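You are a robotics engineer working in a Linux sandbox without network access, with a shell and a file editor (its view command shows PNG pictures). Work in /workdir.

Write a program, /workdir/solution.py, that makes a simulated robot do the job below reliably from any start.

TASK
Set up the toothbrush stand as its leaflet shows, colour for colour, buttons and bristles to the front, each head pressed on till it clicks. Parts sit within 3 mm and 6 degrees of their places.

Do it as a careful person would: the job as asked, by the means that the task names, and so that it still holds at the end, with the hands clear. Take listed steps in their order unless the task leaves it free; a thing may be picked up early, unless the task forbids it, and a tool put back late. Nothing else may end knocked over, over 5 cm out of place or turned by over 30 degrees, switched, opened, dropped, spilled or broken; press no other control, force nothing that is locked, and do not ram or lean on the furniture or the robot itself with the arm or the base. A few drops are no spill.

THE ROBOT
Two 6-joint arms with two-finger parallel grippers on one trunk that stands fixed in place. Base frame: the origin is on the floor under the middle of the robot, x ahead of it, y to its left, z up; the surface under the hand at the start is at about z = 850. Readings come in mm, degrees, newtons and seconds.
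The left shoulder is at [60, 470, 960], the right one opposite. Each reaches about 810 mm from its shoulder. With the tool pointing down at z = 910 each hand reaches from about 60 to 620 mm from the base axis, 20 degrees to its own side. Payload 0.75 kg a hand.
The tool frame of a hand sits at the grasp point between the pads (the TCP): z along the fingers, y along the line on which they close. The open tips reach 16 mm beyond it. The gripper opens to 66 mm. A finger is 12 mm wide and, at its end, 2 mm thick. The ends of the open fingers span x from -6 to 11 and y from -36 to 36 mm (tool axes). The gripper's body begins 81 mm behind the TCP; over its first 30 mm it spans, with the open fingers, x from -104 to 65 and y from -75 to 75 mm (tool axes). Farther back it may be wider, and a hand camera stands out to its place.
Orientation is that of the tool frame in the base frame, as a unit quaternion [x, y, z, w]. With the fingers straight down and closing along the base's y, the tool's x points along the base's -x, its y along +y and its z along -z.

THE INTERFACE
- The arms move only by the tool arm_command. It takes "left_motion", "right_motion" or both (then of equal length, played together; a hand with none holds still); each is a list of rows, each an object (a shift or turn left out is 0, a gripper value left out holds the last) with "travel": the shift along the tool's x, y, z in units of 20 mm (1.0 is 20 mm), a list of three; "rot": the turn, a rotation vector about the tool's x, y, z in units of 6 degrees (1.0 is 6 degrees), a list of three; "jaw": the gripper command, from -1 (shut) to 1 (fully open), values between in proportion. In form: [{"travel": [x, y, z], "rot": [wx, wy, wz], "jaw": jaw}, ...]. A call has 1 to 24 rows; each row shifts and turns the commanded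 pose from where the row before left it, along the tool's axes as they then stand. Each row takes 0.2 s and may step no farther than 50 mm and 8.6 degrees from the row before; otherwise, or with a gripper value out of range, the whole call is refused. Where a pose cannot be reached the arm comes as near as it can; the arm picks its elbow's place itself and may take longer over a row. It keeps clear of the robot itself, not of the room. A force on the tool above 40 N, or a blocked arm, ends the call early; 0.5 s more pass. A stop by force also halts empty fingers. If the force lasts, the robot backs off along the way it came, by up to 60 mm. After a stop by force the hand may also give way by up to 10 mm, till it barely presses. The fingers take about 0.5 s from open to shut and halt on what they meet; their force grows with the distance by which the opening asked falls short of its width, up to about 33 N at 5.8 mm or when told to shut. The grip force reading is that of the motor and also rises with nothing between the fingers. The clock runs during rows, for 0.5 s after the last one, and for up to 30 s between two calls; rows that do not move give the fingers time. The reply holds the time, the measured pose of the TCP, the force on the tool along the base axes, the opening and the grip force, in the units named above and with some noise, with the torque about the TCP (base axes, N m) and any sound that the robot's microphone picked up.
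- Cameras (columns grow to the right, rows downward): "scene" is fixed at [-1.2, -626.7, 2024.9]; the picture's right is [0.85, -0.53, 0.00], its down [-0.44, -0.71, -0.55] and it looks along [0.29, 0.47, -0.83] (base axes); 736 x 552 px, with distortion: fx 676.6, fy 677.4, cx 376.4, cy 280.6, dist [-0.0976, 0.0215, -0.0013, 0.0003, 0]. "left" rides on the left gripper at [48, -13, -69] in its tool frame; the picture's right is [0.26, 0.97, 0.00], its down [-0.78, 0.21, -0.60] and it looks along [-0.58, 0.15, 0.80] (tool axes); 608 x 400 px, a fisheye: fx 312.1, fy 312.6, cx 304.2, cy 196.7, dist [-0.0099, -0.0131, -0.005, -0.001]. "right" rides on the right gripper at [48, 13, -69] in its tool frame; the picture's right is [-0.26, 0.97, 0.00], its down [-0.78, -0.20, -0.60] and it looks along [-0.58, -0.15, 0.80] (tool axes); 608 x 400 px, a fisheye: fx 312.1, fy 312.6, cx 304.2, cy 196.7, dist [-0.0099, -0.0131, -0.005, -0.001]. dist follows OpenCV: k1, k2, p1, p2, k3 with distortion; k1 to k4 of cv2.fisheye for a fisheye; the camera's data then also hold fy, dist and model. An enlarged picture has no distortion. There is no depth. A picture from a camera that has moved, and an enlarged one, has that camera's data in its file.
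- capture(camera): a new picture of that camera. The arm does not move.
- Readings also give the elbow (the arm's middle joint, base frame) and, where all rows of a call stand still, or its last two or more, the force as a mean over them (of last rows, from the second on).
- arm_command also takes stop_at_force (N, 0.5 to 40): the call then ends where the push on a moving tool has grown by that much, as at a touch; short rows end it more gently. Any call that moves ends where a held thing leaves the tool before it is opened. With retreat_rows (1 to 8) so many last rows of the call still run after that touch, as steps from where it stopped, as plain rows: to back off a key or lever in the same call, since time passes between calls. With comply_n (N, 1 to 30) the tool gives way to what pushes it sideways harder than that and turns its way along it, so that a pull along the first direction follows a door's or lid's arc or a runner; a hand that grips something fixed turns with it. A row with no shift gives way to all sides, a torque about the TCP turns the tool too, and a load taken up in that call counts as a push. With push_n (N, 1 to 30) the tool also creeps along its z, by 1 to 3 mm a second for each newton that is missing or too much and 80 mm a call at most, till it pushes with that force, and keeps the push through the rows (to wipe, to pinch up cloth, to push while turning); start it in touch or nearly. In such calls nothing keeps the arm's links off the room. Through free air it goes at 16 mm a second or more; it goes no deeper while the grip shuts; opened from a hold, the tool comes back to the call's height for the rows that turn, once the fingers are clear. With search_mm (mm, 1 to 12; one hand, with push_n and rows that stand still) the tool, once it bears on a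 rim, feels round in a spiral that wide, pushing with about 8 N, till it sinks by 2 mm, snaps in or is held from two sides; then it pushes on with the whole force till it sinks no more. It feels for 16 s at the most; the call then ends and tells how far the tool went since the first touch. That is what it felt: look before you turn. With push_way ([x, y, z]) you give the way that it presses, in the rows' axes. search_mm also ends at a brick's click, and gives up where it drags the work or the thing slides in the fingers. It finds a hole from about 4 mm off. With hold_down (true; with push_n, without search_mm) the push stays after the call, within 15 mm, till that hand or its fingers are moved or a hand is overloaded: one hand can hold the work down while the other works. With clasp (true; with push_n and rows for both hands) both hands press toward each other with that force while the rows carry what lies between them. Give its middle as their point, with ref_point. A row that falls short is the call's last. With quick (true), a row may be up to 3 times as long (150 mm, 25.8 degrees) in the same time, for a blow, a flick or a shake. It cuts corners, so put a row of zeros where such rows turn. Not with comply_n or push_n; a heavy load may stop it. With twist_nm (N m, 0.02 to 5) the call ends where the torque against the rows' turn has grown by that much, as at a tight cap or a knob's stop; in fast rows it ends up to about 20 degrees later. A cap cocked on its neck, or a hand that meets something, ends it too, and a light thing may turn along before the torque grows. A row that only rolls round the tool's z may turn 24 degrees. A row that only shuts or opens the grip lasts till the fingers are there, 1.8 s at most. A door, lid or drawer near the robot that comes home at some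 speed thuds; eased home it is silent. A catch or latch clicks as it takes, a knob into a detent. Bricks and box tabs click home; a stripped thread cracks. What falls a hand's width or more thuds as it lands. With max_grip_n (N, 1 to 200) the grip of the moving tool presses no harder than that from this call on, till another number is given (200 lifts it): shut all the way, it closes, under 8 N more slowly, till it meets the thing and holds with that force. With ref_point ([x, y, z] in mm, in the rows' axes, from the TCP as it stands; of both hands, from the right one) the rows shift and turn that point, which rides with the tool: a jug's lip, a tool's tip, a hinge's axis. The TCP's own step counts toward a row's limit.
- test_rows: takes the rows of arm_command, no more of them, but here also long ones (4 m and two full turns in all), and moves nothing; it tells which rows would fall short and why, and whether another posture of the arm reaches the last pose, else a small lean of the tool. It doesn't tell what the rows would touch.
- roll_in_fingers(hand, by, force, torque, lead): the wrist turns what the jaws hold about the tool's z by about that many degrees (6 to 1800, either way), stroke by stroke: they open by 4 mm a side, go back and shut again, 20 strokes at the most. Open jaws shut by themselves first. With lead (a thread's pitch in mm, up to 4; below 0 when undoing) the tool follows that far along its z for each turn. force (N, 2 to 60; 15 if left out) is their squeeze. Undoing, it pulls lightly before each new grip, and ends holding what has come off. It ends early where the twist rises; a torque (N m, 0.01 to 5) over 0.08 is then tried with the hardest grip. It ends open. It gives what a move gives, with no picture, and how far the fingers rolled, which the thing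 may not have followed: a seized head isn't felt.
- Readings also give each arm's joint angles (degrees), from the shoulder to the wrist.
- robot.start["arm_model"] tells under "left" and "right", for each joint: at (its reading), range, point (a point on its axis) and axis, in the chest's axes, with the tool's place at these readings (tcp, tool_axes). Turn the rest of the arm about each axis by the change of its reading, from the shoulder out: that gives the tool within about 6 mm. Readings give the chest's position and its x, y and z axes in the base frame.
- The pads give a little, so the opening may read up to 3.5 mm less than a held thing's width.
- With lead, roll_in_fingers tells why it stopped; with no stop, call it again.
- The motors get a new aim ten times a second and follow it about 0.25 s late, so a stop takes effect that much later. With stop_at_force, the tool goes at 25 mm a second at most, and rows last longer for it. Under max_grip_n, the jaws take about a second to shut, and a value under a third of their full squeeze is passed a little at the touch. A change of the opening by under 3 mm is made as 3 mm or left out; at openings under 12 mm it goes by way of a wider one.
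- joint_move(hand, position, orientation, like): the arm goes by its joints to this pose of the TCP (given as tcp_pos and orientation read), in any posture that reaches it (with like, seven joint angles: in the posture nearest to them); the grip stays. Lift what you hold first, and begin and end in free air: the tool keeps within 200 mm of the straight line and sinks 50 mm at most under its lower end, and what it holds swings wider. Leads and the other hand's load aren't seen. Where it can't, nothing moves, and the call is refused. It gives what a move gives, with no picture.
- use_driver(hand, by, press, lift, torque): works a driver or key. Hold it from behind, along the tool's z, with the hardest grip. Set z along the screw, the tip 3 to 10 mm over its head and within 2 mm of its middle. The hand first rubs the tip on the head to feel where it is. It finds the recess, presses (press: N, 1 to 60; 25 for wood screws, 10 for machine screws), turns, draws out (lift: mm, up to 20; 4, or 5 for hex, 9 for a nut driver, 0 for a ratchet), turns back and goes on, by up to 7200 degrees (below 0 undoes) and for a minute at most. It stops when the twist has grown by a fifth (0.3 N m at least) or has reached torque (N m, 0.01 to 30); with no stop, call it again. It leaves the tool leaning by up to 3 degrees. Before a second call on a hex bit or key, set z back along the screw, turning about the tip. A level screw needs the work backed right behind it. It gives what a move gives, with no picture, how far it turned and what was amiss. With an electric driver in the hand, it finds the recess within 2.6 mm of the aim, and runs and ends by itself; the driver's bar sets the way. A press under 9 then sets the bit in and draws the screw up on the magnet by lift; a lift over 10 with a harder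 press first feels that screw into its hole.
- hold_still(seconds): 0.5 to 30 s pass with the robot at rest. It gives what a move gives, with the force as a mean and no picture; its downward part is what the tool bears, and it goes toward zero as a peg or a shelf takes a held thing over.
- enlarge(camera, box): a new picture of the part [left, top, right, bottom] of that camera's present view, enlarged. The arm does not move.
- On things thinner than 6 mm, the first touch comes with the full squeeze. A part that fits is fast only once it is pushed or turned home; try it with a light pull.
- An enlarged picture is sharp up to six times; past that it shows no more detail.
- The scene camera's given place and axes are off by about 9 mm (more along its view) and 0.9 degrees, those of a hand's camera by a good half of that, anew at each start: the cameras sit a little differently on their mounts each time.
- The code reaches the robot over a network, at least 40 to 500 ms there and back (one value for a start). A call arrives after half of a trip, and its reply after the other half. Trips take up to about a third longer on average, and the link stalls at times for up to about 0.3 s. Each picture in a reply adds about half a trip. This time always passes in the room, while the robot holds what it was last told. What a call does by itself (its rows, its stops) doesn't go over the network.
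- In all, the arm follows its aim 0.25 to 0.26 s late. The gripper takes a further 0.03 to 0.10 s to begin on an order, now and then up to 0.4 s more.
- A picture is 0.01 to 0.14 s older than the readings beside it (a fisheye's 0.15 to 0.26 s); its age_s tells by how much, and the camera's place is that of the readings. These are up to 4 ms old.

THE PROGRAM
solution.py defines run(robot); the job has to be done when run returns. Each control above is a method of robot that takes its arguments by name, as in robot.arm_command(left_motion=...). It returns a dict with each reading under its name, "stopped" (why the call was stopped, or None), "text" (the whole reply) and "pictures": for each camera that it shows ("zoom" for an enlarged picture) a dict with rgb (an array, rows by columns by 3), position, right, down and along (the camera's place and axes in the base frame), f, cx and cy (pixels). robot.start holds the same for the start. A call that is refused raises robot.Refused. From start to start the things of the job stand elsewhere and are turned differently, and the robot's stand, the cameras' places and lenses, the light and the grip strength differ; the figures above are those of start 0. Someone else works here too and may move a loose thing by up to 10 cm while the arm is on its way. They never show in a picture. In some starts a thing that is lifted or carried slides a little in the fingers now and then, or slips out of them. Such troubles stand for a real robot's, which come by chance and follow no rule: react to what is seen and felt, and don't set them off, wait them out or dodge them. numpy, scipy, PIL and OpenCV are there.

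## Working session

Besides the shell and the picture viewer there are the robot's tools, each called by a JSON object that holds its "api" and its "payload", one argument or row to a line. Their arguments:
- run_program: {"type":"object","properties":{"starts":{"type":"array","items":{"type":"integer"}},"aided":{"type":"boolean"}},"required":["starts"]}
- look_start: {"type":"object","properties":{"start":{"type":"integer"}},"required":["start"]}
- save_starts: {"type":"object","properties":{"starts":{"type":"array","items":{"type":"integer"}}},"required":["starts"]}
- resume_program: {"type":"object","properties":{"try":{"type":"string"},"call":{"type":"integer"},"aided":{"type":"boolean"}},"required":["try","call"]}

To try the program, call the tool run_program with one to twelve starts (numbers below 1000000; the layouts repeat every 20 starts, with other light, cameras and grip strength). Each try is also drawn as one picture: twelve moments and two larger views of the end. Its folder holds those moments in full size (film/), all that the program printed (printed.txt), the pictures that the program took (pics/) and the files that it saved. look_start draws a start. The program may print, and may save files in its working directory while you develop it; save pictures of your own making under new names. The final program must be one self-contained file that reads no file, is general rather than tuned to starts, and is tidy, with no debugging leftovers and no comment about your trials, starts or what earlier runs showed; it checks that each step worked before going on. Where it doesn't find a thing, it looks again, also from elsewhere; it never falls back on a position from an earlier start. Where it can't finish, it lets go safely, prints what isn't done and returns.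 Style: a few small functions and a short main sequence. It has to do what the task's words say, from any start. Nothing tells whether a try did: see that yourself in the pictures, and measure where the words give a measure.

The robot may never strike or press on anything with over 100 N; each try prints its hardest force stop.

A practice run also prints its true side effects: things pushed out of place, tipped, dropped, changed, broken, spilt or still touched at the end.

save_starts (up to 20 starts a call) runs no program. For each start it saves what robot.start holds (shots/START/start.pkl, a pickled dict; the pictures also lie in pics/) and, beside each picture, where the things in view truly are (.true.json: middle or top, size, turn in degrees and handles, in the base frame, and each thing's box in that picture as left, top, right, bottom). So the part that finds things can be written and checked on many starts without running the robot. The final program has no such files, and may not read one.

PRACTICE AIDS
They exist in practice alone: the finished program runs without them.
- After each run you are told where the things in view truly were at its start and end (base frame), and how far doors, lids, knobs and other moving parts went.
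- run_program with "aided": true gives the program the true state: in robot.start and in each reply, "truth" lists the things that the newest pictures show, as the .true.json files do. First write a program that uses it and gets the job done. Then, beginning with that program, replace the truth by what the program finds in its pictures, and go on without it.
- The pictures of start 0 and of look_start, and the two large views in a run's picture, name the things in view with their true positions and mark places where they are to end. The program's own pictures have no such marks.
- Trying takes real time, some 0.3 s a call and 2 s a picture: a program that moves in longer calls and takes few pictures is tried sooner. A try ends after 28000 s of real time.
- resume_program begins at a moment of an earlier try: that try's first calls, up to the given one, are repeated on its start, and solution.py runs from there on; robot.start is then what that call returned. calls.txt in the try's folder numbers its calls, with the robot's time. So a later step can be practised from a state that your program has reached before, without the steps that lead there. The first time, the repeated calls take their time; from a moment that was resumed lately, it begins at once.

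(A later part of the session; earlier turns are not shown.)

```bash
cd /workdir; python - <<'E'
import cv2, numpy as np
t=[]
for n in '961_right 965_right 968_right 971_right'.split():
    im=cv2.imread(f'runs/056_start213/pics/{n}.png')[0:330,170:440]
    im=cv2.resize((255*(im/255.)**0.6).astype(np.uint8),None,fx=1.7,fy=1.7,interpolation=cv2.INTER_CUBIC); cv2.putText(im,n,(4,18),0,0.6,(0,0,255),2); t.append(im)
u=[]
for n in '962_left 966_left 969_left 972_left'.split():
    im=cv2.imread(f'runs/056_start213/pics/{n}.png')[0:165,180:315]
    im=cv2.resize((255*(im/255.)**0.6).astype(np.uint8),(t[0].shape[1],t[0].shape[0]),interpolation=cv2.INTER_CUBIC); cv2.putText(im,n,(4,18),0,0.6,(0,0,255),2); u.append(im)
cv2.imwrite('tmp/m213b.png', np.vstack([np.hstack(t),np.hstack(u)]))
E
cat src/c_parts.py
```

```text
from b_solid import *  # DEV

# ---------------------------------------------------------------- the kit (mm; z up from the foot, front towards -y)

def turned(colour, *profile, **options):
    return Solid(lathe(*profile, **options), colour, creases=False)


def sleeve(colour, inner, outer, z0, z1, at=(0, 0)):
    return Solid(lathe((outer, z0), (outer, z1), at=at), colour, [lathe((inner, z0), (inner, z1), at=at)])


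def fence(x, y, wall, z1, at):
    return Solid(block(x + wall, y + wall, DECK, z1, at), "grey", [block(x, y, DECK, z1, at)])


def oval(x, y, z):
    return lathe((1, z)) * (x, y, 1)


def handle_shape(colour):
    button = [(x, -y, z) for x, z, _ in lathe((5.05, 0), at=(0, 98), n=20) for y in (np.sqrt(14 ** 2 - x ** 2), 14.7)]
    return Shape(Solid(lathe((13, 0), (13.9, 0.9), (13.9, 123.5), (11, 136)), colour),
                 turned(colour, (6.45, 136), (6.45, 144.1), (5.55, 145)),
                 turned("steel", (2.15, 145), (2.15, 164.3), (1.55, 164.9), n=16),
                 Solid(button, "button", creases=False))


def finger(side, rear):
    """The end of a finger, or all of it, when the jaws are shut."""
    sections = [(16.5, -2.6, 7.2, 0, 1.6), (-30, -19.4, 16.1, 4.6, 22.5)]
    if rear:
        sections = [(-27, -18.8, 16, 4, 21.7), (-45, -27, 27, 5.5, 26), (-55, -30, 28, 6, 26), (-78, -24, 21, 6, 26)]
    return np.array([(x, side * y, z) for z, x0, x1, y0, y1 in sections for x in (x0, x1) for y in (y0, y1)])


@functools.lru_cache(8)
def jaws_shape(width):
    return Shape(*[Solid(finger(side, rear) + (0, side * width / 2, 0), "" if rear else "black", creases=False)
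                   for side in (1, -1) for rear in (False, True)])


BOXES = [((-38, -76, -100), (20, 76, -71), 12), ((10, -25, -108), (34, 25, -86), 10), ((30, -22, -92), (65, 22, -69), 9),
         ((-104, -22, -140), (-40, 22, -90), 14), ((-38, -40, -135), (20, 40, -100), 16), ((-32, -32, -225), (32, 32, -135), 24)]
PALM = Shape(*[Solid(list(itertools.product(*zip(low, high)))) for low, high, _ in BOXES])
DECK = 22.0
ROW, CUP_AT, TUBE_AT, FLOSS_AT = (0, 27.9), (-78, -28.9), (0, -30), (75, -30)
BASE = Shape(Solid(block(120, 60, 1.8, DECK, fillet=4.3), "cream", creases=False),
             fence(96.05, 23.1, 2.75, 26.3, ROW), fence(22.1, 10.1, 2.65, 33.4, FLOSS_AT),
             sleeve("grey", 25, 28, DECK, 29.7, CUP_AT), sleeve("grey", 16.6, 19.8, DECK, 37.5, TUBE_AT),
             *[turned("grey", (3.95, DECK), (3.95, 28.5), (3.15, 29.3), at=(x, ROW[1]), n=20) for x in (-65, 0, 65)])
BAR = Shape(Solid(block(95, 22, 0, 18), "teal", [lathe((14.45, 0), (14.45, 18), at=(x, 0)) for x in (-65, 0, 65)]))
HEAD = Shape(turned("white", (7.65, 0), (7.65, 20.9), (4.05, 36)), turned("white", (3.65, 36), (3.65, 57), n=20),
             Solid(block(6.1, 3.1, 54.8, 76, (0, 0.55), 2.5), "white", creases=False),
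             Solid(block(4.8, 4.5, 57.1, 74.3, (0, -6.5)), "white", creases=False),
             Solid(block(1.6, 4.6, 56.9, 74.5, (0, -6.6)), "bristle", creases=False), error=doubt(0.12, (0.1, 0.1, 3)))
BLUE_TUFTS = np.array([(x, y, z) for x in (-1.2, 0, 1.2)
                       for y, z in [(-11.25, z) for z in np.linspace(58.8, 73.3, 5)] + [(y, 74.55) for y in (-4, -7, -10)]])
TUFTS = Shape(*[Solid([(x + u, y, z + v) for v, u, _ in lathe((1.5, 0), n=6) for y in (-11.5, -11.45)], colour, creases=False)
                for x, colour in ((-3.8, "white"), (0, "bristle"), (3.8, "white")) for z in 58.45 + 3 * np.arange(6)],
              error=doubt((0.05, 0.7, 0.7), 0.1))
COVER = Shape(Solid(block(10.3, 10.3, 0, 23.7), "slate", creases=False))
COVER_END = np.mgrid[-7:8:2, -7:8:2, :1].reshape(3, -1).T
COVER_FLIPS = [[pose(R @ ry(half), COVER.middle) @ shift(*-COVER.middle) for half in (0, np.pi)]
               for R in (np.eye(3), ry(np.pi / 2), rz(np.pi / 2) @ ry(np.pi / 2))]
CUP = Shape(Solid(lathe((24, 0), (28, 80), n=48), "orange", [lathe((21.3, 3), (25.2, 80), n=48)]))
TUBE = Shape(turned("mint", (16, 0), (16, 19.1)), Solid(oval(15.4, 15.4, 19.1).tolist() + oval(15.4, 15.4, 24.9).tolist(), "white"),
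             Solid(np.vstack([oval(15.4, 15.4, 24.9), oval(19.7, 9.8, 69.2)]), "mint"),
             Solid(np.vstack([oval(19.7, 9.8, 69.2), oval(23.6, 0.8, 124)]), "white"))
TUBE_SIDE = Shape(*TUBE.solids, error=doubt(0.12, (0.1, 0.1, 12)))  # only a view from above tells the tube's turn
FLOSS = Shape(Solid(block(20.9, 9, 0, 48, fillet=4.9), "purple", creases=False), error=doubt(0.35, 0.3))
COLLAR = Shape(Solid(lathe((19, 0), (19, 19), n=12)))
LEAFLET = Shape(Solid([(x, y, z) for x, z in ((0, 0), (0, 10), (110, 330), (200, 330), (200, 0)) for y in (-240, 240)]))


class Kind:
    """A sort of part: its shape, the turn after which it looks the same (0 if any), how many turns a search tries,
    how well its edges and colours have to show for a find, at which turns about its axis it may lie,
    and how many of its ends can be told apart."""

    def __init__(self, shape, period, tries, edges, colour, rolls=(), ends=2, level=TABLE + 4):
        self.shape, self.period, self.tries = shape, period * DEG, tries
        self.edges, self.colour, self.rolls, self.ends, self.level = edges, colour, rolls, ends, level

    def rests(self, astray):
        """The ways in which it may stand or, once it is astray, lie."""
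        turns = [rz(self.period * k / self.tries - np.pi / 2) for k in range(self.tries)]
        if not astray:
            return [pose(R, self.level * UP) for R in turns]
        ways = np.pi * np.linspace(0.5, 0.5 + self.ends, 2 * self.ends * int(self.shape.radius / 8 + 4), endpoint=False)
        turns += [rz(way) @ ry(np.pi / 2) @ rz(roll * DEG) for way in ways for roll in self.rolls]
        return [shift(z=TABLE + 4) @ self.resting(R) for R in turns]

    def resting(self, R):
        """The pose in which it rests, turned by R, with its middle over the origin."""
        body = self.shape.solids[0]
        return pose(R, (*-(R @ body.middle)[:2], -(body.points @ R[2]).min()))


KINDS = {"base": Kind(BASE, 360, 48, 0.62, 0.4, level=TABLE),
         "bar": Kind(BAR, 180, 15, 0.72, 0.35),
         "cup": Kind(CUP, 0, 1, 0.7, 0.25, [0]),
         "tube": Kind(TUBE, 180, 6, 0.68, 0.3, [90]),
         "floss": Kind(FLOSS, 180, 6, 0.7, 0.45, [90], 1),
         "cover": Kind(COVER, 90, 3, 0.76, 0.48, [0], 1),
         "head": Kind(HEAD, 360, 6, 0.67, 0.55, [22.5, 157.5, 202.5, 270, 337.5]),
         **{f"{c} handle": Kind(handle_shape(c), 360, 1, 0.55, 0.6, [0]) for c in ("white", "black", "pink")},
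         **{f"{c} ring": Kind(Shape(sleeve(c, 6.75, 11, 0, 8.8)), 0, 1, 0.68, 0.16, [0], 1, TABLE + 10)
            for c in ("blue", "yellow", "green")}}
```

View /workdir/tmp/m213b.png

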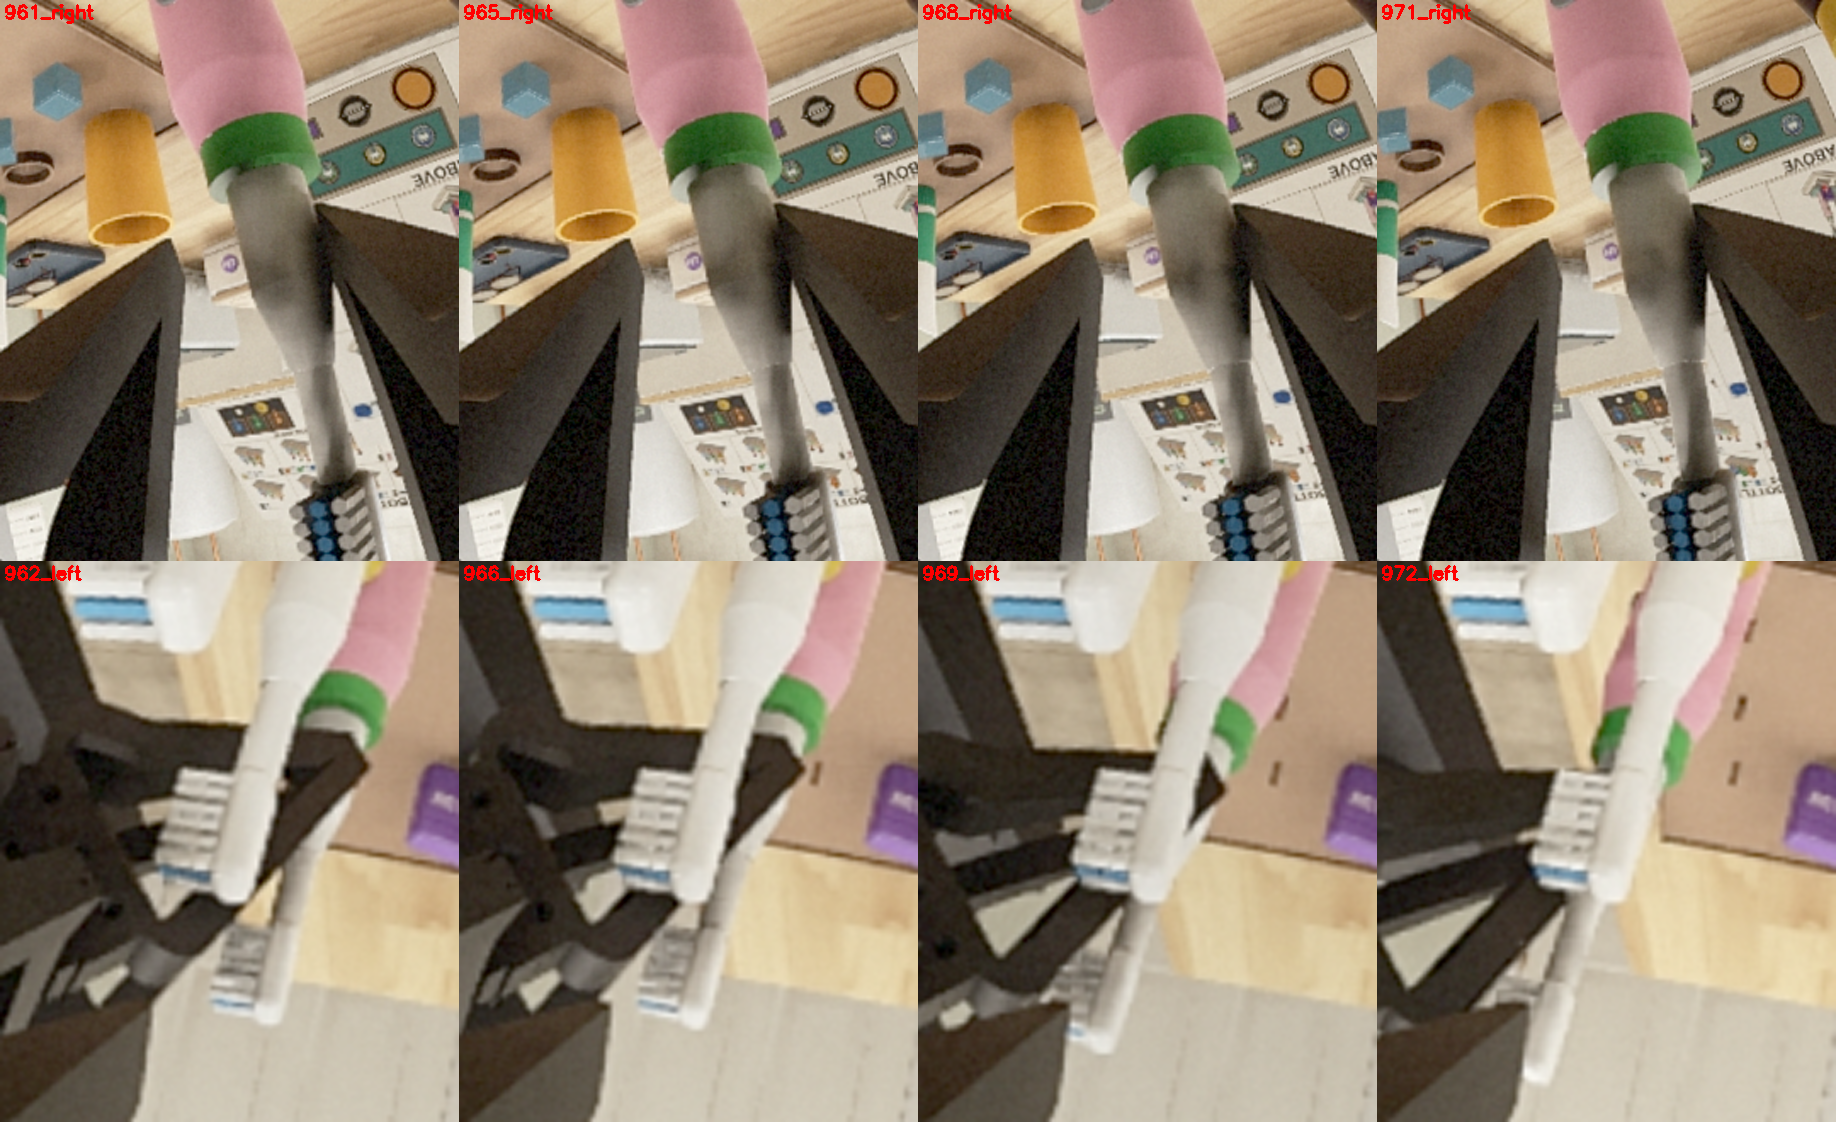

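```bash
cd /workdir; cat > solution.py <<'E'
import numpy as np
def show(r, tag):
    print(tag, r.get("right_tcp_pos"), r.get("right_force"), r.get("right_gripper_width"), r.get("right_gripper_force"))
    for t in r.get("truth", []):
        if t["name"].startswith(("pink", "brush holder", "toothbrush stand")) or "head" in t["name"] and t["centre"][1] < -45:
            print("   ", t["name"], t["centre"], t.get("tilt"))
def run(robot):
    show(robot.start, "start")
    for w in (34, 40, 46):
        r = robot.arm_command(right_motion=[{"jaw": w / 33 - 1}, {}])
        show(r, f"open {w}")
        show(robot.capture(camera="right"), "")
    for k in range(3):
        r = robot.arm_command(right_motion=[{"travel": [0, 0, -0.25]}] * 2 + [{}])
        show(r, f"back {k}")
        show(robot.capture(camera="right"), "")
E
```

```text
(no output)
```

{"api": "resume_program", "payload": {
  "try": "055_start213",
  "call": 902,
  "aided": true
}}

```text
start 213: the program ran to its end; ended at 1173 s after 12 calls; force stops 0; side effects: none; picture: runs/057_start213/film.png
truly, at the start (base frame, mm): toothbrush stand base middle [429.0, -37.0, 869.0], turned -27.0 degrees; brush holder bar middle [364.0, 283.0, 864.0], turned -92.0 degrees; white toothbrush handle middle [437.0, 270.0, 937.0], turned -67.0 degrees; blue ring middle [510.0, 199.0, 865.0], turned -92.0 degrees; bristle cover middle [477.0, -227.0, 867.0], turned -97.0 degrees; black toothbrush handle middle [434.0, 202.0, 937.0], turned -122.0 degrees; yellow ring middle [516.0, 335.0, 865.0], turned -92.0 degrees; bristle cover middle [477.0, -290.0, 867.0], turned 134.0 degrees; pink toothbrush handle middle [440.0, 338.0, 937.0], turned -82.0 degrees; green ring middle [513.0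, 267.0, 865.0], turned -92.0 degrees; bristle cover middle [458.0, -395.0, 867.0], turned -98.0 degrees; rinse cup middle [550.0, -250.0, 895.0], turned 174.0 degrees; mint toothpaste tube middle [527.0, -388.0, 917.0], turned -38.0 degrees; purple floss box middle [422.0, -340.0, 879.0], turned -21.0 degrees; sonic brush head middle [373.0, -222.0, 893.0], turned -113.0 degrees; sonic brush head middle [370.0, -283.0, 893.0], turned -78.0 degrees
truly, at the end (base frame, mm): toothbrush stand base middle [367.0, -15.0, 869.0], turned -91.0 degrees; brush holder bar middle [395.0, -16.0, 881.0], turned -91.0 degrees; white toothbrush handle middle [397.0, 49.0, 954.0], turned -92.0 degrees; blue ring middle [397.0, 49.0, 1012.0], turned -118.0 degrees; bristle cover middle [477.0, -227.0, 867.0], turned -97.0 degrees; black toothbrush handle middle [396.0, -15.0, 954.0], turned -89.0 degrees; yellow ring middle [396.0, -15.0, 1012.0], turned -4.0 degrees; bristle cover middle [477.0, -290.0, 867.0], turned 134.0 degrees; pink toothbrush handle middle [394.0, -81.0, 954.0], turned -88.0 degrees; green ring middle [394.0, -81.0, 1012.0], turned -25.0 degrees; bristle cover middle [458.0, -395.0, 867.0], turned -98.0 degrees; rinse cup middle [550.0, -250.0, 895.0], turned 174.0 degrees; mint toothpaste tube middle [527.0, -388.0, 917.0], turned -38.0 degrees; purple floss box middle [422.0, -340.0, 879.0], turned -21.0 degrees; sonic brush head middle [394.0, -15.0, 1055.0], turned -91.0 degrees; sonic brush head middle [392.0, -81.0, 1055.0], turned -91.0 degrees
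othbrush stand base [367.0, -15.0, 869.0] 0
    brush holder bar [395.0, -16.0, 881.0] 0
    pink toothbrush handle [396.0, -77.0, 956.0] 3
    sonic brush head [396.0, -71.0, 1056.0] 3
open 40 [386.7, -75.8, 1042.7] [-1.1, -1.3, -2.3] 40.1 0.0
    toothbrush stand base [367.0, -15.0, 869.0] 0
    brush holder bar [395.0, -16.0, 881.0] 0
    pink toothbrush handle [396.0, -75.0, 956.0] 4
    sonic brush head [397.0, -68.0, 1057.0] 4
 None None None None
    toothbrush stand base [367.0, -15.0, 869.0] 0
    brush holder bar [395.0, -16.0, 881.0] 0
    pink toothbrush handle [396.0, -75.0, 956.0] 4
    sonic brush head [397.0, -68.0, 1057.0] 4
open 46 [386.7, -75.3, 1042.6] [0.0, 0.6, 0.5] 46.2 0.0
    toothbrush stand base [367.0, -15.0, 869.0] 0
    brush holder bar [395.0, -16.0, 881.0] 0
    pink toothbrush handle [393.0, -83.0, 955.0] 2
    sonic brush head [391.0, -86.0, 1055.0] 2
 None None None None
    toothbrush stand base [367.0, -15.0, 869.0] 0
    brush holder bar [395.0, -16.0, 881.0] 0
    pink toothbrush handle [394.0, -81.0, 954.0] 0
    sonic brush head [392.0, -81.0, 1055.0] 0
back 0 [381.6, -74.2, 1046.9] [-1.4, -5.2, -2.3] 46.2 0.0
    toothbrush stand base [367.0, -15.0, 869.0] 0
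    brush holder bar [395.0, -16.0, 881.0] 0
    pink toothbrush handle [394.0, -81.0, 954.0] 0
    sonic brush head [392.0, -81.0, 1055.0] 0
 None None None None
    toothbrush stand base [367.0, -15.0, 869.0] 0
    brush holder bar [395.0, -16.0, 881.0] 0
    pink toothbrush handle [394.0, -81.0, 954.0] 0
    sonic brush head [392.0, -81.0, 1055.0] 0
back 1 [375.5, -71.8, 1053.2] [-1.5, -3.3, -1.3] 46.2 0.0
    toothbrush stand base [367.0, -15.0, 869.0] 0
    brush holder bar [395.0, -16.0, 881.0] 0
    pink toothbrush handle [394.0, -81.0, 954.0] 0
    sonic brush head [392.0, -81.0, 1055.0] 0
 None None None None
    toothbrush stand base [367.0, -15.0, 869.0] 0
    brush holder bar [395.0, -16.0, 881.0] 0
    pink toothbrush handle [394.0, -81.0, 954.0] 0
    sonic brush head [392.0, -81.0, 1055.0] 0
back 2 [369.0, -68.9, 1061.2] [-1.6, -3.8, -1.7] 46.2 0.0
    toothbrush stand base [367.0, -15.0, 869.0] 0
    brush holder bar [395.0, -16.0, 881.0] 0
    pink toothbrush handle [394.0, -81.0, 954.0] 0
    sonic brush head [392.0, -81.0, 1055.0] 0
 None None None None
    toothbrush stand base [367.0, -15.0, 869.0] 0
    brush holder bar [395.0, -16.0, 881.0] 0
    pink toothbrush handle [394.0, -81.0, 954.0] 0
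    sonic brush head [392.0, -81.0, 1055.0] 0
```

```bash
cd /workdir; cp tmp/solution_055.py solution.py; cat runs/057_start213/printed.txt; sed -n 370,400p src/f_world.py; cat src/g_plan.py
```

```text
start [387.0, -75.4, 1042.7] [0.4, 0.6, -0.2] 28.2 0.1
    toothbrush stand base [367.0, -15.0, 869.0] 0
    brush holder bar [395.0, -16.0, 881.0] 0
    pink toothbrush handle [395.0, -78.0, 956.0] 2
    sonic brush head [395.0, -74.0, 1056.0] 2
open 34 [386.6, -76.0, 1042.6] [-2.0, -3.9, -2.9] 34.3 0.0
    toothbrush stand base [367.0, -15.0, 869.0] 0
    brush holder bar [395.0, -16.0, 881.0] 0
    pink toothbrush handle [396.0, -77.0, 956.0] 3
    sonic brush head [396.0, -72.0, 1056.0] 3
 None None None None
    toothbrush stand base [367.0, -15.0, 869.0] 0
    brush holder bar [395.0, -16.0, 881.0] 0
    pink toothbrush handle [396.0, -77.0, 956.0] 3
    sonic brush head [396.0, -71.0, 1056.0] 3
open 40 [386.7, -75.8, 1042.7] [-1.1, -1.3, -2.3] 40.1 0.0
    toothbrush stand base [367.0, -15.0, 869.0] 0
    brush holder bar [395.0, -16.0, 881.0] 0
    pink toothbrush handle [396.0, -75.0, 956.0] 4
    sonic brush head [397.0, -68.0, 1057.0] 4
 None None None None
    toothbrush stand base [367.0, -15.0, 869.0] 0
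    brush holder bar [395.0, -16.0, 881.0] 0
    pink toothbrush handle [396.0, -75.0, 956.0] 4
    sonic brush head [397.0, -68.0, 1057.0] 4
open 46 [386.7, -75.3, 1042.6] [0.0, 0.6, 0.5] 46.2 0.0
    toothbrush stand base [367.0, -15.0, 869.0] 0
    brush holder bar [395.0, -16.0, 881.0] 0
    pink toothbrush handle [393.0, -83.0, 955.0] 2
    sonic brush head [391.0, -86.0, 1055.0] 2
 None None None None
    toothbrush stand base [367.0, -15.0, 869.0] 0
    brush holder bar [395.0, -16.0, 881.0] 0
    pink toothbrush handle [394.0, -81.0, 954.0] 0
    sonic brush head [392.0, -81.0, 1055.0] 0
back 0 [381.6, -74.2, 1046.9] [-1.4, -5.2, -2.3] 46.2 0.0
    toothbrush stand base [367.0, -15.0, 869.0] 0
    brush holder bar [395.0, -16.0, 881.0] 0
    pink toothbrush handle [394.0, -81.0, 954.0] 0
    sonic brush head [392.0, -81.0, 1055.0] 0
 None None None None
    toothbrush stand base [367.0, -15.0, 869.0] 0
    brush holder bar [395.0, -16.0, 881.0] 0
    pink toothbrush handle [394.0, -81.0, 954.0] 0
    sonic brush head [392.0, -81.0, 1055.0] 0
back 1 [375.5, -71.8, 1053.2] [-1.5, -3.3, -1.3] 46.2 0.0
    toothbrush stand base [367.0, -15.0, 869.0] 0
    brush holder bar [395.0, -16.0, 881.0] 0
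    pink toothbrush handle [394.0, -81.0, 954.0] 0
    sonic brush head [392.0, -81.0, 1055.0] 0
 None None None None
    toothbrush stand base [367.0, -15.0, 869.0] 0
    brush holder bar [395.0, -16.0, 881.0] 0
    pink toothbrush handle [394.0, -81.0, 954.0] 0
    sonic brush head [392.0, -81.0, 1055.0] 0
back 2 [369.0, -68.9, 1061.2] [-1.6, -3.8, -1.7] 46.2 0.0
    toothbrush stand base [367.0, -15.0, 869.0] 0
    brush holder bar [395.0, -16.0, 881.0] 0
    pink toothbrush handle [394.0, -81.0, 954.0] 0
    sonic brush head [392.0, -81.0, 1055.0] 0
 None None None None
    toothbrush stand base [367.0, -15.0, 869.0] 0
    brush holder bar [395.0, -16.0, 881.0] 0
    pink toothbrush handle [394.0, -81.0, 954.0] 0
    sonic brush head [392.0, -81.0, 1055.0] 0
        return fit.edges > 0.8
from f_world import *  # DEV

# ---------------------------------------------------------------- keeping clear

def balls(low, high, radius):
    """Balls (x, y, z, r) that fill a box."""
    ticks = [np.linspace(a + radius - 2, b - radius + 2, int((b - a - 2 * radius + 4) / radius / 1.4) + 2) for a, b in zip(low, high)]
    return np.array([(*p, radius) for p in itertools.product(*ticks)])


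def finger_balls(side):
    ends = np.vstack([finger(side, False), finger(side, True)[4:]]).reshape(-1, 4, 3)
    corners = np.vstack([np.linspace(a, b, int((a[0, 2] - b[0, 2]) / 5) + 1, endpoint=False) for a, b in zip(ends, ends[1:])])
    points = np.concatenate([corners, (corners + corners[:, [1, 3, 0, 2]]) / 2], 1).reshape(-1, 3)
    return np.c_[points, np.zeros(len(points))]


FINGERS = finger_balls(1), finger_balls(-1)
GRIPPER = np.vstack([balls(*box) for box in BOXES])
RIM = TABLE + 12  # all but the fingers stays above the rims of the trays
SIGHT = np.array([-np.sin(15 * DEG), 0, np.cos(15 * DEG)])  # the way past the fingers from a hand's camera


class Stuck(Exception):
    """Something can't be done."""


class Lost(Stuck):
    """A part isn't where it was thought to be."""


class World:
    """The arms, the things around them, and ways between them."""

    def __init__(self, robot):
        names = ["base"] + [name for name in KINDS if name not in ("base", "head", "cover")] + ["head", "cover"] * 3
        self.robot, self.belief, self.fixtures = robot, Belief(len(names) + 7), []
        self.left, self.right = Arm(robot, "left", self.belief), Arm(robot, "right", self.belief)
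        self.things = [Thing(self.belief, name, KINDS[name]) for name in names]
        self.base, self.probe = self.things[0], Frame(self.belief)

    def named(self, word):
        return [thing for thing in self.things if word in thing.name]

    def other(self, arm):
        return self.right if arm is self.left else self.left

    def obstacles(self, skip):
        hands = [part for arm in (self.left, self.right) if arm not in skip for part in arm.parts()]
        return self.fixtures + hands + [(t.shape, t.pose) for t in self.things if t.known and t not in skip]

    def room(self, arm, path, width, obstacles, load=None, floor=TABLE + 5):
        """The clearance, up to 25 mm, of the arm and its load (points in the tool's axes) at each step of a path."""
        hand = np.vstack([f + (0, side * width / 2, 0, 0) for f, side in zip(FINGERS, (1, -1))] + [GRIPPER])
        if load is not None:
            hand = np.vstack([hand, np.c_[load, np.zeros(len(load))]])
        points = []
        for q in path:
            T, joints, _ = linkage(arm.shoulder, q + arm.chain.errors)
            points.append(np.vstack([apply(T @ arm.tool.local, hand[:, :3]), np.linspace(joints[3], joints[2], 7)]))
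        points, radii = np.array(points), np.r_[hand[:, 3], 45, 50, np.full(5, 38)]
        gaps = np.minimum(points[..., 2] - np.where(radii > 0, RIM + radii, floor), 25)
        for shape, T in obstacles:
            local = apply(inv(T), points)
            near = (np.abs(local - shape.middle) - (shape.high - shape.middle)).max(2) - radii < 25
            if near.any():
                gaps[near] = np.minimum(gaps[near], shape.distance(local[near]) - radii[np.nonzero(near)[1]])
        return gaps.min(1)

    def route(self, arm, goal):
        """Corners of a clear way to the joint angles goal, if any: straight if that will do, else aside and over."""
        load = apply(arm.held.local, arm.held.shape.paint[0]) if arm.held else None
        obstacles, ends = self.obstacles([arm, arm.held]), [arm.truly(q) for q in (arm.q, goal)]
        first, last = self.room(arm, [arm.q, goal], arm.width, obstacles, load, TABLE)
        lowest, best = min(T[2, 3] for T in ends), (-12, None)

        def via(T, aside, top):
            home = arm.shoulder[:2] - T[:2, 3]
            d = (0 * home, -50 * T[:2, 2], (-70, 0), -110 * T[:2, 2], (-130, 0), 130 * home / norm(home))[aside]
            tries = (arm.reach(shift(*d, z) @ T) for z in np.arange(max(top - T[2, 3], 0), -1, -20))
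            return next(([q] for q in tries if q is not None), [])

        detours = itertools.product(range(6), range(6), (0, 40, 90, 150, 220, 290))
        for out, back, rise in sorted(detours, key=lambda detour: np.dot(detour, (40, 40, 1))):
            corners = [arm.q, *via(ends[0], out, lowest + rise), *via(ends[1], back, lowest + rise), goal]
            path = np.vstack([np.linspace(a, b, int(np.abs(a - b).max() / (2 * DEG)) + 2) for a, b in zip(corners, corners[1:])])
            run = np.cumsum(np.r_[0, norm(np.diff([arm.place(q)[:3, 3] for q in path], axis=0))])
            needed = np.minimum(20, np.minimum(first + 0.15 * run, last + 0.15 * (run[-1] - run)))
            spare = (self.room(arm, path, arm.width, obstacles, load, TABLE) - needed).min()
            if spare > best[0]:
                best = spare, [b for a, b in zip(corners, corners[1:]) if np.abs(a - b).max() > 0.2 * DEG or b is goal]
            if spare > -2:
                break
        self.spare = best[0]  # DEV
        return best[1]

    def visit(self, arm, poses):
        """Go to the first of the poses to which there is a clear way; false if there is none."""
        for T in itertools.islice(poses, 12):
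            corners = self.route(arm, arm.joints(T))
            if corners and arm.follow(arm.sweep(corners)):
                return True
            if corners and not arm.balked:
                raise Stuck(f"the {arm.hand} arm was stopped on its way")
        return False

    def move(self, arm, T):
        if not self.visit(arm, [T]):
            raise Stuck(f"the {arm.hand} arm has no clear way")

    def park(self, arm):
        T = aimed((260, 490 * arm.side, 1190), 0, 10 * DEG)
        if arm.miss(T) > 40:
            self.move(arm, T)
        if np.abs(arm.bias).max() > 1.6 * DEG:
            arm.rest()

    def viewpoints(self, arm, point, distance, azimuth, tilt, skip=()):
        """Clear poses from which the camera sees a point, the nearest to a wanted direction first."""
        obstacles = self.obstacles([arm, arm.held])
        turns = itertools.product(np.arange(-90, 91, 15), np.arange(-60, 61, 10), (1, 1.25, 1.5))
        for a, t, far in sorted(turns, key=lambda c: np.hypot(c[0] / 2, c[1]) + 60 * c[2]):
            T = aimed((0, 0, 0), azimuth + a * DEG, tilt + t * DEG)
            T[:3, 3] = point - apply(T, arm.mount[:3, 3] + far * distance * SIGHT)
            q, eye = arm.reach(T), apply(T, arm.mount[:3, 3])
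            if q is None or strain(q) > 1 or self.room(arm, [q], arm.width, obstacles)[0] < 20:
                continue
            if not any(shape.hides(apply(inv(S), [point]), apply(inv(S), eye), 3)[0] for shape, S in self.obstacles([arm, *skip])):
                yield T

    def view(self, arm, around=None, radius=0):
        """A picture from a hand's camera: all that it sees, or enlarged around a point."""
        if around is None:
            return View(self, arm, self.robot.capture(camera=arm.hand)["pictures"][arm.hand])
        at, lens = apply(inv(arm.camera.pose), around), arm.lens
        half = np.clip(lens.focal[0] * radius / norm(at), 45, 190)
        middle = lens.project(at).clip(half, lens.size - 1 - half)
        box = np.r_[middle - half, middle + half].round().astype(int).tolist()
        return View(self, arm, self.robot.enlarge(camera=arm.hand, box=box)["pictures"]["zoom"])

    def look(self, arm, around=None, radius=0):
        """Take a picture and follow all things in it; view.seen tells which are there and which are not."""
        view = self.view(arm, around, radius)
        note("shot", self)  # DEV
        view.seen = {t: view.track(t) for t in sorted(self.things, key=lambda t: -t.shape.radius) if t.known}
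        note("view", view)  # DEV
        return view


def strain(q):
    """How awkward a posture is: 0 at ease, over 1 near a limit or a singular wrist."""
    elbow, roll, pitch = q[2:5] / DEG
    return max((45 - elbow) / 18, (35 - pitch) / 18, (pitch - 100) / 17, (abs(roll) - 100) / 45, 0)
```

```bash
cd /workdir; cat src/h_survey.py; cat dev/stub.py; cat dev/ed.py; ls dev; ls runs | tail -30; for d in runs/055_*; do echo $d; cat $d/printed.txt; done
```

```text
from g_plan import *  # DEV

# ---------------------------------------------------------------- finding things

def sees(world, arm, point, distance, azimuth, tilt, skip=()):
    world.visit(arm, world.viewpoints(arm, point, distance, azimuth, tilt, skip))
    return world.look(arm)


def find_fingers(world, view):
    """Tie a camera to the fingers that it shows."""
    jaws = world.probe
    jaws.reset(view.arm.tool, np.eye(4), doubt(0.25, 0.2))
    jaws.shape = view.jaws
    fit, J = view.fit(jaws, [])
    note("track", view, jaws, fit)  # DEV
    if fit.edges > 0.55:
        world.belief.absorb(fit, J)


def calibrate(world, arm):
    """Find the base and view it from several sides, which tells how the arm truly stands."""
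    base, side = world.base, arm.side
    for x, y, azimuth in ((420, 0, -35), (440, -70, -35), (400, 70, -20), (480, 0, -60), (370, -60, -10)):
        view = sees(world, arm, np.array([x, y * side, TABLE]), 370, azimuth * side * DEG, 10 * DEG, world.things)
        found = view.seen.get(base) or view.find(base)
        note("view", view)  # DEV
        if found:
            break
    else:
        raise Stuck("the base isn't to be seen")
    for distance, azimuth, tilt in ((300, -65, 0), (290, -35, 35), (300, 5, 15)):
        view = sees(world, arm, base.middle, distance, azimuth * side * DEG, tilt * DEG, [base])
    find_fingers(world, view)


def survey(world, arm, things):
    """Search an arm's side of the table till the things are found."""
    for x, y, azimuth, tilt in ((440, 250, -10, 10), (420, 360, 10, 10), (350, 220, -20, 0), (520, 270, -50, 0), (380, 70, -30, 0),
                                (520, 350, 20, 10), (330, 340, 20, 10), (430, 470, 0, 0), (500, 150, -30, 20), (400, 280, 45, 25)):
        missing = [t for t in things if not t.known]
        if not missing:
            return
        world.park(world.other(arm))
        view = sees(world, arm, np.array([x, y * arm.side, TABLE]), 370, azimuth * arm.side * DEG, tilt * DEG, world.things)
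        for thing in missing:
            view.find(thing)
        note("view", view)  # DEV


def furnish(world):
    """Work out from the parts where the trays' collars and the leaflet stand, and where the base has room."""
    if not all(thing.known for thing in world.things):
        raise Stuck("not all parts are to be seen")
    handles, heads = (np.array(sorted((t.pose[:3, 3] for t in world.named(word)), key=lambda p: p[1])) for word in ("handle", "head"))
    trays = [pose(rz(heading(row[2] - row[0]) - np.pi / 2), (*row.mean(0)[:2], TRAY)) for row in (handles, heads)]
    world.fixtures += [(COLLAR, shift(x, y, TABLE)) for x, y, _ in [*handles, apply(trays[1], (154, -33, 0))]]
    world.spots = np.vstack([apply(trays[0], [(-72, y, 0) for y in (-60, 0, 60)]),
                             apply(trays[1], [(x, y, 0) for x in (-15, 40, 95) for y in (-90, -30, 30, 75)])])
    world.bar_spot = trays[0] @ pose(rz(np.pi / 2), (-72, 0, 0))
    x, left, right = np.median(handles[:, 0]), handles[0, 1] - 46, heads[2, 1] + 42
    middle, spare = (left + right) / 2, max((left - right) / 2 - BASE.radius - 14, 0)
    y = np.clip(-25, middle - spare, middle + spare)
    world.pivot, world.site = np.array([x - 32, middle, TABLE]), np.array([x - 80, y, TABLE])
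    world.fixtures.append((LEAFLET, shift(max(x + 140, apply(world.base.pose, BASE.points)[:, 0].max()), middle, TABLE)))


def find_mouth(world, arm, cover):
    """Tell which way a cover's open end faces: its outline shows its axis, and one wall looks less blue than two."""
    probe, upright = world.probe, np.array([(cover.pose @ flips[0])[2, 2] for flips in COVER_FLIPS])
    axes, ends = 0.15 * np.abs(upright) * (not cover.astray), upright * (0.06 if cover.astray else 0.5)
    ends[0] += 0.06 * cover.turn_known
    probe.shape = COVER
    for azimuth in (-10, 35, -55, 10):
        sees(world, arm, cover.middle, 200, azimuth * arm.side * DEG, 45 * DEG, [cover])
        view = world.view(arm, cover.middle, 30)
        note("shot", world)  # DEV
        for k, flips in enumerate(COVER_FLIPS):
            fits = []
            for flip, sign in zip(flips, (1, -1)):
                probe.reset(cover, flip, doubt(1.5, (0.5, 0.5, 2)))
                fit, _ = view.fit(probe, view.screens(cover))
                fits.append((fit.edges, sign * openness(fit.T, view.picture)))
            axes[k], ends[k] = np.add((axes[k], ends[k]), max(fits))
        k = axes.argmax()
        note("mouth", str(np.round(axes, 2).tolist()), str(np.round(ends, 2).tolist()))  # DEV
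        if axes[k] > max(np.median(axes) + 0.2, 0.9) and abs(ends[k]) > 0.09:
            break
    cover.local = cover.local @ COVER_FLIPS[k][int(ends[k] < 0)]
    cover.turn_known, cover.astray = True, cover.astray or lies(cover.pose)
    cover.loosen(1.5, (0.2, 0.2, 3))
    view.track(cover)
    note("MOUTH", cover.pose[:3, 2], cover.middle)  # DEV


def locate(world, thing):
    """Look at a part from near by, and from other sides till it is clear where it is and which way it faces."""
    thing.loosen((3, 3, 0.3), (0.2, 0.2, 3))
    for azimuth, tilt in ((-10, 35), (-45, 35), (25, 35), (-70, 35), (55, 35), (0, -40), (-110, 40), (100, 40), (-50, -40)):
        arm = world.left if thing.middle[1] > world.site[1] else world.right
        world.park(world.other(arm))
        view = sees(world, arm, thing.middle, 230, azimuth * arm.side * DEG, tilt * DEG, [thing])
        if view.seen[thing]:
            if thing.shape is COVER and (thing.astray or not thing.turn_known):
                find_mouth(world, arm, thing)
            elif not thing.turn_known and not lies(thing.pose):
                world.look(arm, thing.middle, thing.shape.radius).find_turn(thing)
            if thing.turn_known or lies(thing.pose):
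                return
        elif view.seen[thing] is False or thing.astray:
            thing.known = False
            view.find(thing)
            note("view", view)  # DEV
            for hand in (arm, world.other(arm)):
                survey(world, hand, [thing])
            note("MOVED", thing.name, thing.known, thing.pose[:3, 3], thing.pose[:3, 2])  # DEV
            if not thing.known:
                break
    raise Stuck(f"the {thing.name} isn't clearly to be seen")
import os; os.environ['OMP_NUM_THREADS']=os.environ['OPENBLAS_NUM_THREADS']='1'
import sys; sys.path[:0]=['/workdir/dev','/workdir/src']
import hooks,traceback,k_main
RESUME=None
def run(robot):
    try: k_main.run(hooks.restore(robot,RESUME) if RESUME else hooks.Rec(robot))
    except Exception as e:
        note('FAIL',traceback.format_exc()); print('FAIL',repr(e))
def sub(path,old,new,n=1):
    path='/workdir/'+path; s=open(path).read(); assert s.count(old)>=1,(path,old); open(path,'w').write(s.replace(old,new) if n==0 else s.replace(old,new,n))
def between(path,a,b,new):
    path='/workdir/'+path; s=open(path).read(); i=s.index(a); j=s.index(b,i) if b else len(s); open(path,'w').write(s[:i]+new+s[j:])
import glob
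A,B,C,D,E,F,G,H,I,J,K=[f[9:] for f in sorted(glob.glob('/workdir/src/[a-z]_*.py'))][:11]
__pycache__
bench.py
build.py
data.py
drops.py
ed.py
fake.py
hooks.py
judge.py
kin.py
lg.sh
models.py
plot.py
rec.py
shapefit.py
stub.py
truth.py
049_start37
050_start0
051_start128
051_start130
051_start137
051_start157
052_start137
053_start137
054_start122
054_start125
054_start127
054_start133
054_start139
054_start148
054_start150
054_start177
055_start200
055_start201
055_start203
055_start206
055_start208
055_start210
055_start212
055_start213
055_start214
055_start215
055_start217
055_start219
056_start213
057_start213
runs/055_start200
The stand is set up.
runs/055_start201
The stand is set up.
runs/055_start203
The stand is set up.
runs/055_start206
The stand is set up.
runs/055_start208
The stand is set up.
runs/055_start210
The stand is set up.
runs/055_start212
The stand is set up.
runs/055_start213
Once more: the cover isn't in its place.
Held up: the cover is out of reach.
Held up: the cover is out of reach.
Held up: the cover is out of reach.
Not in place: cup, tube, floss, cover
runs/055_start214
The stand is set up.
runs/055_start215
Once more: the cover has moved.
The stand is set up.
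runs/055_start217
The stand is set up.
runs/055_start219
The stand is set up.
```

```bash
cd /workdir; grep -h "END head" runs/05[0-4]_*/printed.txt | cut -c1-120 | awk '{print $3,$4,$5,$6}' | cut -d'[' -f1 | sort | uniq -c; grep -n "def note" -A110 dev/*.py | head -190
```

```text
dev/build.py:9:assert 'note(' not in out.replace('self.note(','').replace('def note(','')
dev/build.py-10-compile(out,'x','exec'); open(sys.argv[1],'w').write(out); print(len(out.splitlines()),'lines')
--
dev/hooks.py:23:def note(tag,*a):
dev/hooks.py-24-    if not S['live']: LOG.append((tag,*a)); return
dev/hooks.py-25-    if tag=='world': return S.get('world')
dev/hooks.py-26-    if tag=='lifted': return S.get('lifted',lambda j:None)(a[0])
dev/hooks.py-27-    if tag in('track','find'):
dev/hooks.py-28-        v,t,f=a
dev/hooks.py-29-        if f.length: S['fits'].append(f"{'?' if tag=='find' else ''}{short(getattr(t,'name','jaws'))} {f.edges:.2f}/{f.colour:.2f}/s{f.share:.1f}/z{f.surprise:.0f}".replace('0.','.'))
dev/hooks.py-30-    elif tag=='view':
dev/hooks.py-31-        S['n']+=1; v=a[0]; os.makedirs('ov',exist_ok=True); cv2.imwrite(f"ov/{S['n']:03d}.jpg",overlay(v),[1,88])
dev/hooks.py-32-        say(f"view {S['n']} {v.arm.hand[0]}",' '.join(S['fits'])); S['fits']=[]
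dev/hooks.py-33-    elif tag=='follow':
dev/hooks.py-34-        arm,q,free=a; d=arm.place(arm.q)[:3,3]-arm.place(q)[:3,3]
dev/hooks.py-35-        say('  go',arm.place(q)[:3,3].round(),'miss',d,'dq',np.array2string((arm.q-q)/DEG,precision=2),'F',arm.force.round(),'w',arm.width,'' if free else 'contact')
dev/hooks.py-36-    elif tag=='truth':
dev/hooks.py-37-        j=a[0]; TR=S['seen']
dev/hooks.py-38-        def tp(t):
dev/hooks.py-39-            c=[x for x in TR if x['k']==key(t.name)]
dev/hooks.py-40-            if not c: return None
dev/hooks.py-41-            x=min(c,key=lambda x:norm(np.array(x['centre'])-t.middle)); return x
dev/hooks.py-42-        x,b,h=tp(j.thing),tp(j.world.base),tp(j.host)
dev/hooks.py-43-        if x and b:
dev/hooks.py-44-            B=pose(rz(b['yaw']*DEG),(*b['centre'][:2],850)); per=j.thing.kind.period/DEG or 1e-9
dev/hooks.py-45-            E=inv(j.world.base.pose)@j.thing.pose
dev/hooks.py-46-            say('TRUE',j.thing.name,'at',apply(inv(B),x['centre']),'yaw %.0f'%wrap(x['yaw']-b['yaw'],per),'tilt',x['tilt'],'| est',apply(E,j.thing.shape.middle),'yaw %.1f'%wrap(heading(E[:,0])/DEG,per),'age',S['calls']-x['call'])
dev/hooks.py-47-    elif tag in('mark','shot'):
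dev/hooks.py-48-        w=a[0]; r=w.robot; objs=[w,w.left,w.right]
dev/hooks.py-49-        for o in objs: o.robot=None
dev/hooks.py-50-        for arm in objs[1:]: arm.lens.cache={}; arm.lens.light=arm.lens.tones=arm.lens.smooth=arm.lens.rgb=None
dev/hooks.py-51-        os.makedirs('st',exist_ok=True); Saver(open(f"st/{'v' if tag=='shot' else ''}{S['calls']}.pkl",'wb')).dump(w)
dev/hooks.py-52-        for o in objs: o.robot=r
dev/hooks.py-53-        if tag=='mark': say('MARK',*a[1:],'cpu %.0f'%time.process_time())
dev/hooks.py-54-    else: say(tag,*a)
dev/hooks.py-55-builtins.note=note
dev/hooks.py-56-def fixed():
dev/hooks.py-57-    import c_parts as c
dev/hooks.py-58-    d={('shape',n):k.shape for n,k in c.KINDS.items()}; d.update({('kind',n):k for n,k in c.KINDS.items()}); d['collar',]=c.COLLAR; d['leaflet',]=c.LEAFLET
dev/hooks.py-59-    return d
dev/hooks.py-60-class Saver(pickle.Pickler):
dev/hooks.py-61-    def persistent_id(s,o):
dev/hooks.py-62-        if type(o).__name__ in('Shape','Kind'): return next((k for k,v in fixed().items() if v is o),('none',))
dev/hooks.py-63-class Loader(pickle.Unpickler):
dev/hooks.py-64-    def persistent_load(s,k): return fixed().get(k)
dev/hooks.py-65-def load(path):
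dev/hooks.py-66-    w=Loader(open(path,'rb')).load()
dev/hooks.py-67-    import c_parts as c
dev/hooks.py-68-    for a in (w.left,w.right): a.__dict__.setdefault('balked',False)
dev/hooks.py-69-    for t in w.things: t.kind=c.KINDS[t.name]; t.shape=t.kind.shape; t.__dict__.setdefault('failed_grips',[]); t.__dict__.setdefault('astray',t.__dict__.get('fallen',False))
dev/hooks.py-70-    return w
dev/hooks.py-71-def shot(run,call):
dev/hooks.py-72-    "the world before the picture of that call, and its view"
dev/hooks.py-73-    import glob,json,f_world
dev/hooks.py-74-    run=glob.glob(f'/workdir/runs/{run}*')[0]; w=load(f'{run}/st/v{call}.pkl'); d=pickle.load(open(f'{run}/st/p{call}.pkl','rb'))
dev/hooks.py-75-    d['rgb']=cv2.imdecode(d['rgb'],1); return w,f_world.View(w,getattr(w,d['hand']),d)
dev/hooks.py-76-def key(n):
dev/hooks.py-77-    n=n.split(); return next((k for k in('base','bar','white','black','pink','blue','green','yellow','cover','head','cup','tube','floss') if k in n),' '.join(n))
dev/hooks.py-78-S['seen']=[]
dev/hooks.py-79-def spy(truth):
dev/hooks.py-80-    "keeps the newest true places and logs what has moved"
dev/hooks.py-81-    truth=truth['things'] if isinstance(truth,dict) else truth
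dev/hooks.py-82-    for t in truth:
dev/hooks.py-83-        if 'centre' not in t: continue
dev/hooks.py-84-        t=dict(t,k=key(t['name']),call=S['calls']); same=[x for x in S['seen'] if x['k']==t['k']]
dev/hooks.py-85-        d=lambda x:norm(np.subtract(x['centre'],t['centre'])); old=min(same,key=d) if same else None
dev/hooks.py-86-        if old and (d(old)<12 or t['k'] not in('head','cover')): S['seen'].remove(old)
dev/hooks.py-87-        if old and (d(old)>3 or abs(t['tilt']-old['tilt'])>3 or abs(wrap(t['yaw']-old['yaw'],360))>3): S.setdefault('moves',[]).append(f"{t['k']} {t['centre']} y{t['yaw']:.0f} t{t['tilt']} d{d(old):.0f}".replace('.0',''))
dev/hooks.py-88-        S['seen'].append(t)
dev/hooks.py-89-    if S.get('moves'): say('  spy','; '.join(S.pop('moves')))
dev/hooks.py-90-class Rec:
dev/hooks.py-91-    "wraps robot: counts and logs calls"
dev/hooks.py-92-    def __init__(s,robot,calls=0):
dev/hooks.py-93-        s._r=robot; s.start=robot.start; s.Refused=robot.Refused; s.f=open('log.pkl','wb'); S.update(live=True,calls=calls)
dev/hooks.py-94-    def __getattr__(s,name):
dev/hooks.py-95-        def call(**kw):
dev/hooks.py-96-            r=getattr(s._r,name)(**kw); S['calls']+=1
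dev/hooks.py-97-            for p in (r.get('pictures') or {}).values():
dev/hooks.py-98-                os.makedirs('st',exist_ok=True); pickle.dump({**p,'hand':kw.get('camera'),'rgb':cv2.imencode('.png',p['rgb'])[1]},open(f"st/p{S['calls']}.pkl",'wb'))
dev/hooks.py-99-            if r.get('truth') and r.get('pictures'): spy(r['truth'])
dev/hooks.py-100-            d={k:v for k,v in r.items() if k not in('pictures','scene','left','right','zoom')}
dev/hooks.py-101-            pickle.dump((name,kw,d),s.f); s.f.flush()
dev/hooks.py-102-            extra=[l for l in r['text'].splitlines() if any(w in l.lower() for w in('sound','click','thud','heard'))]
dev/hooks.py-103-            if r['stopped'] or extra: say('!!',name,r['stopped'],*extra)
dev/hooks.py-104-            return r
dev/hooks.py-105-        return call
dev/hooks.py-106-def restore(robot,path):
dev/hooks.py-107-    w=load(path); robot=Rec(robot,int(os.path.basename(path)[:-4].lstrip('v')))
dev/hooks.py-108-    for o in(w,w.left,w.right): o.robot=robot
dev/hooks.py-109-    S['world']=w
dev/hooks.py-110-    import k_main; k_main.World=lambda r:w
dev/hooks.py-111-    return robot
```

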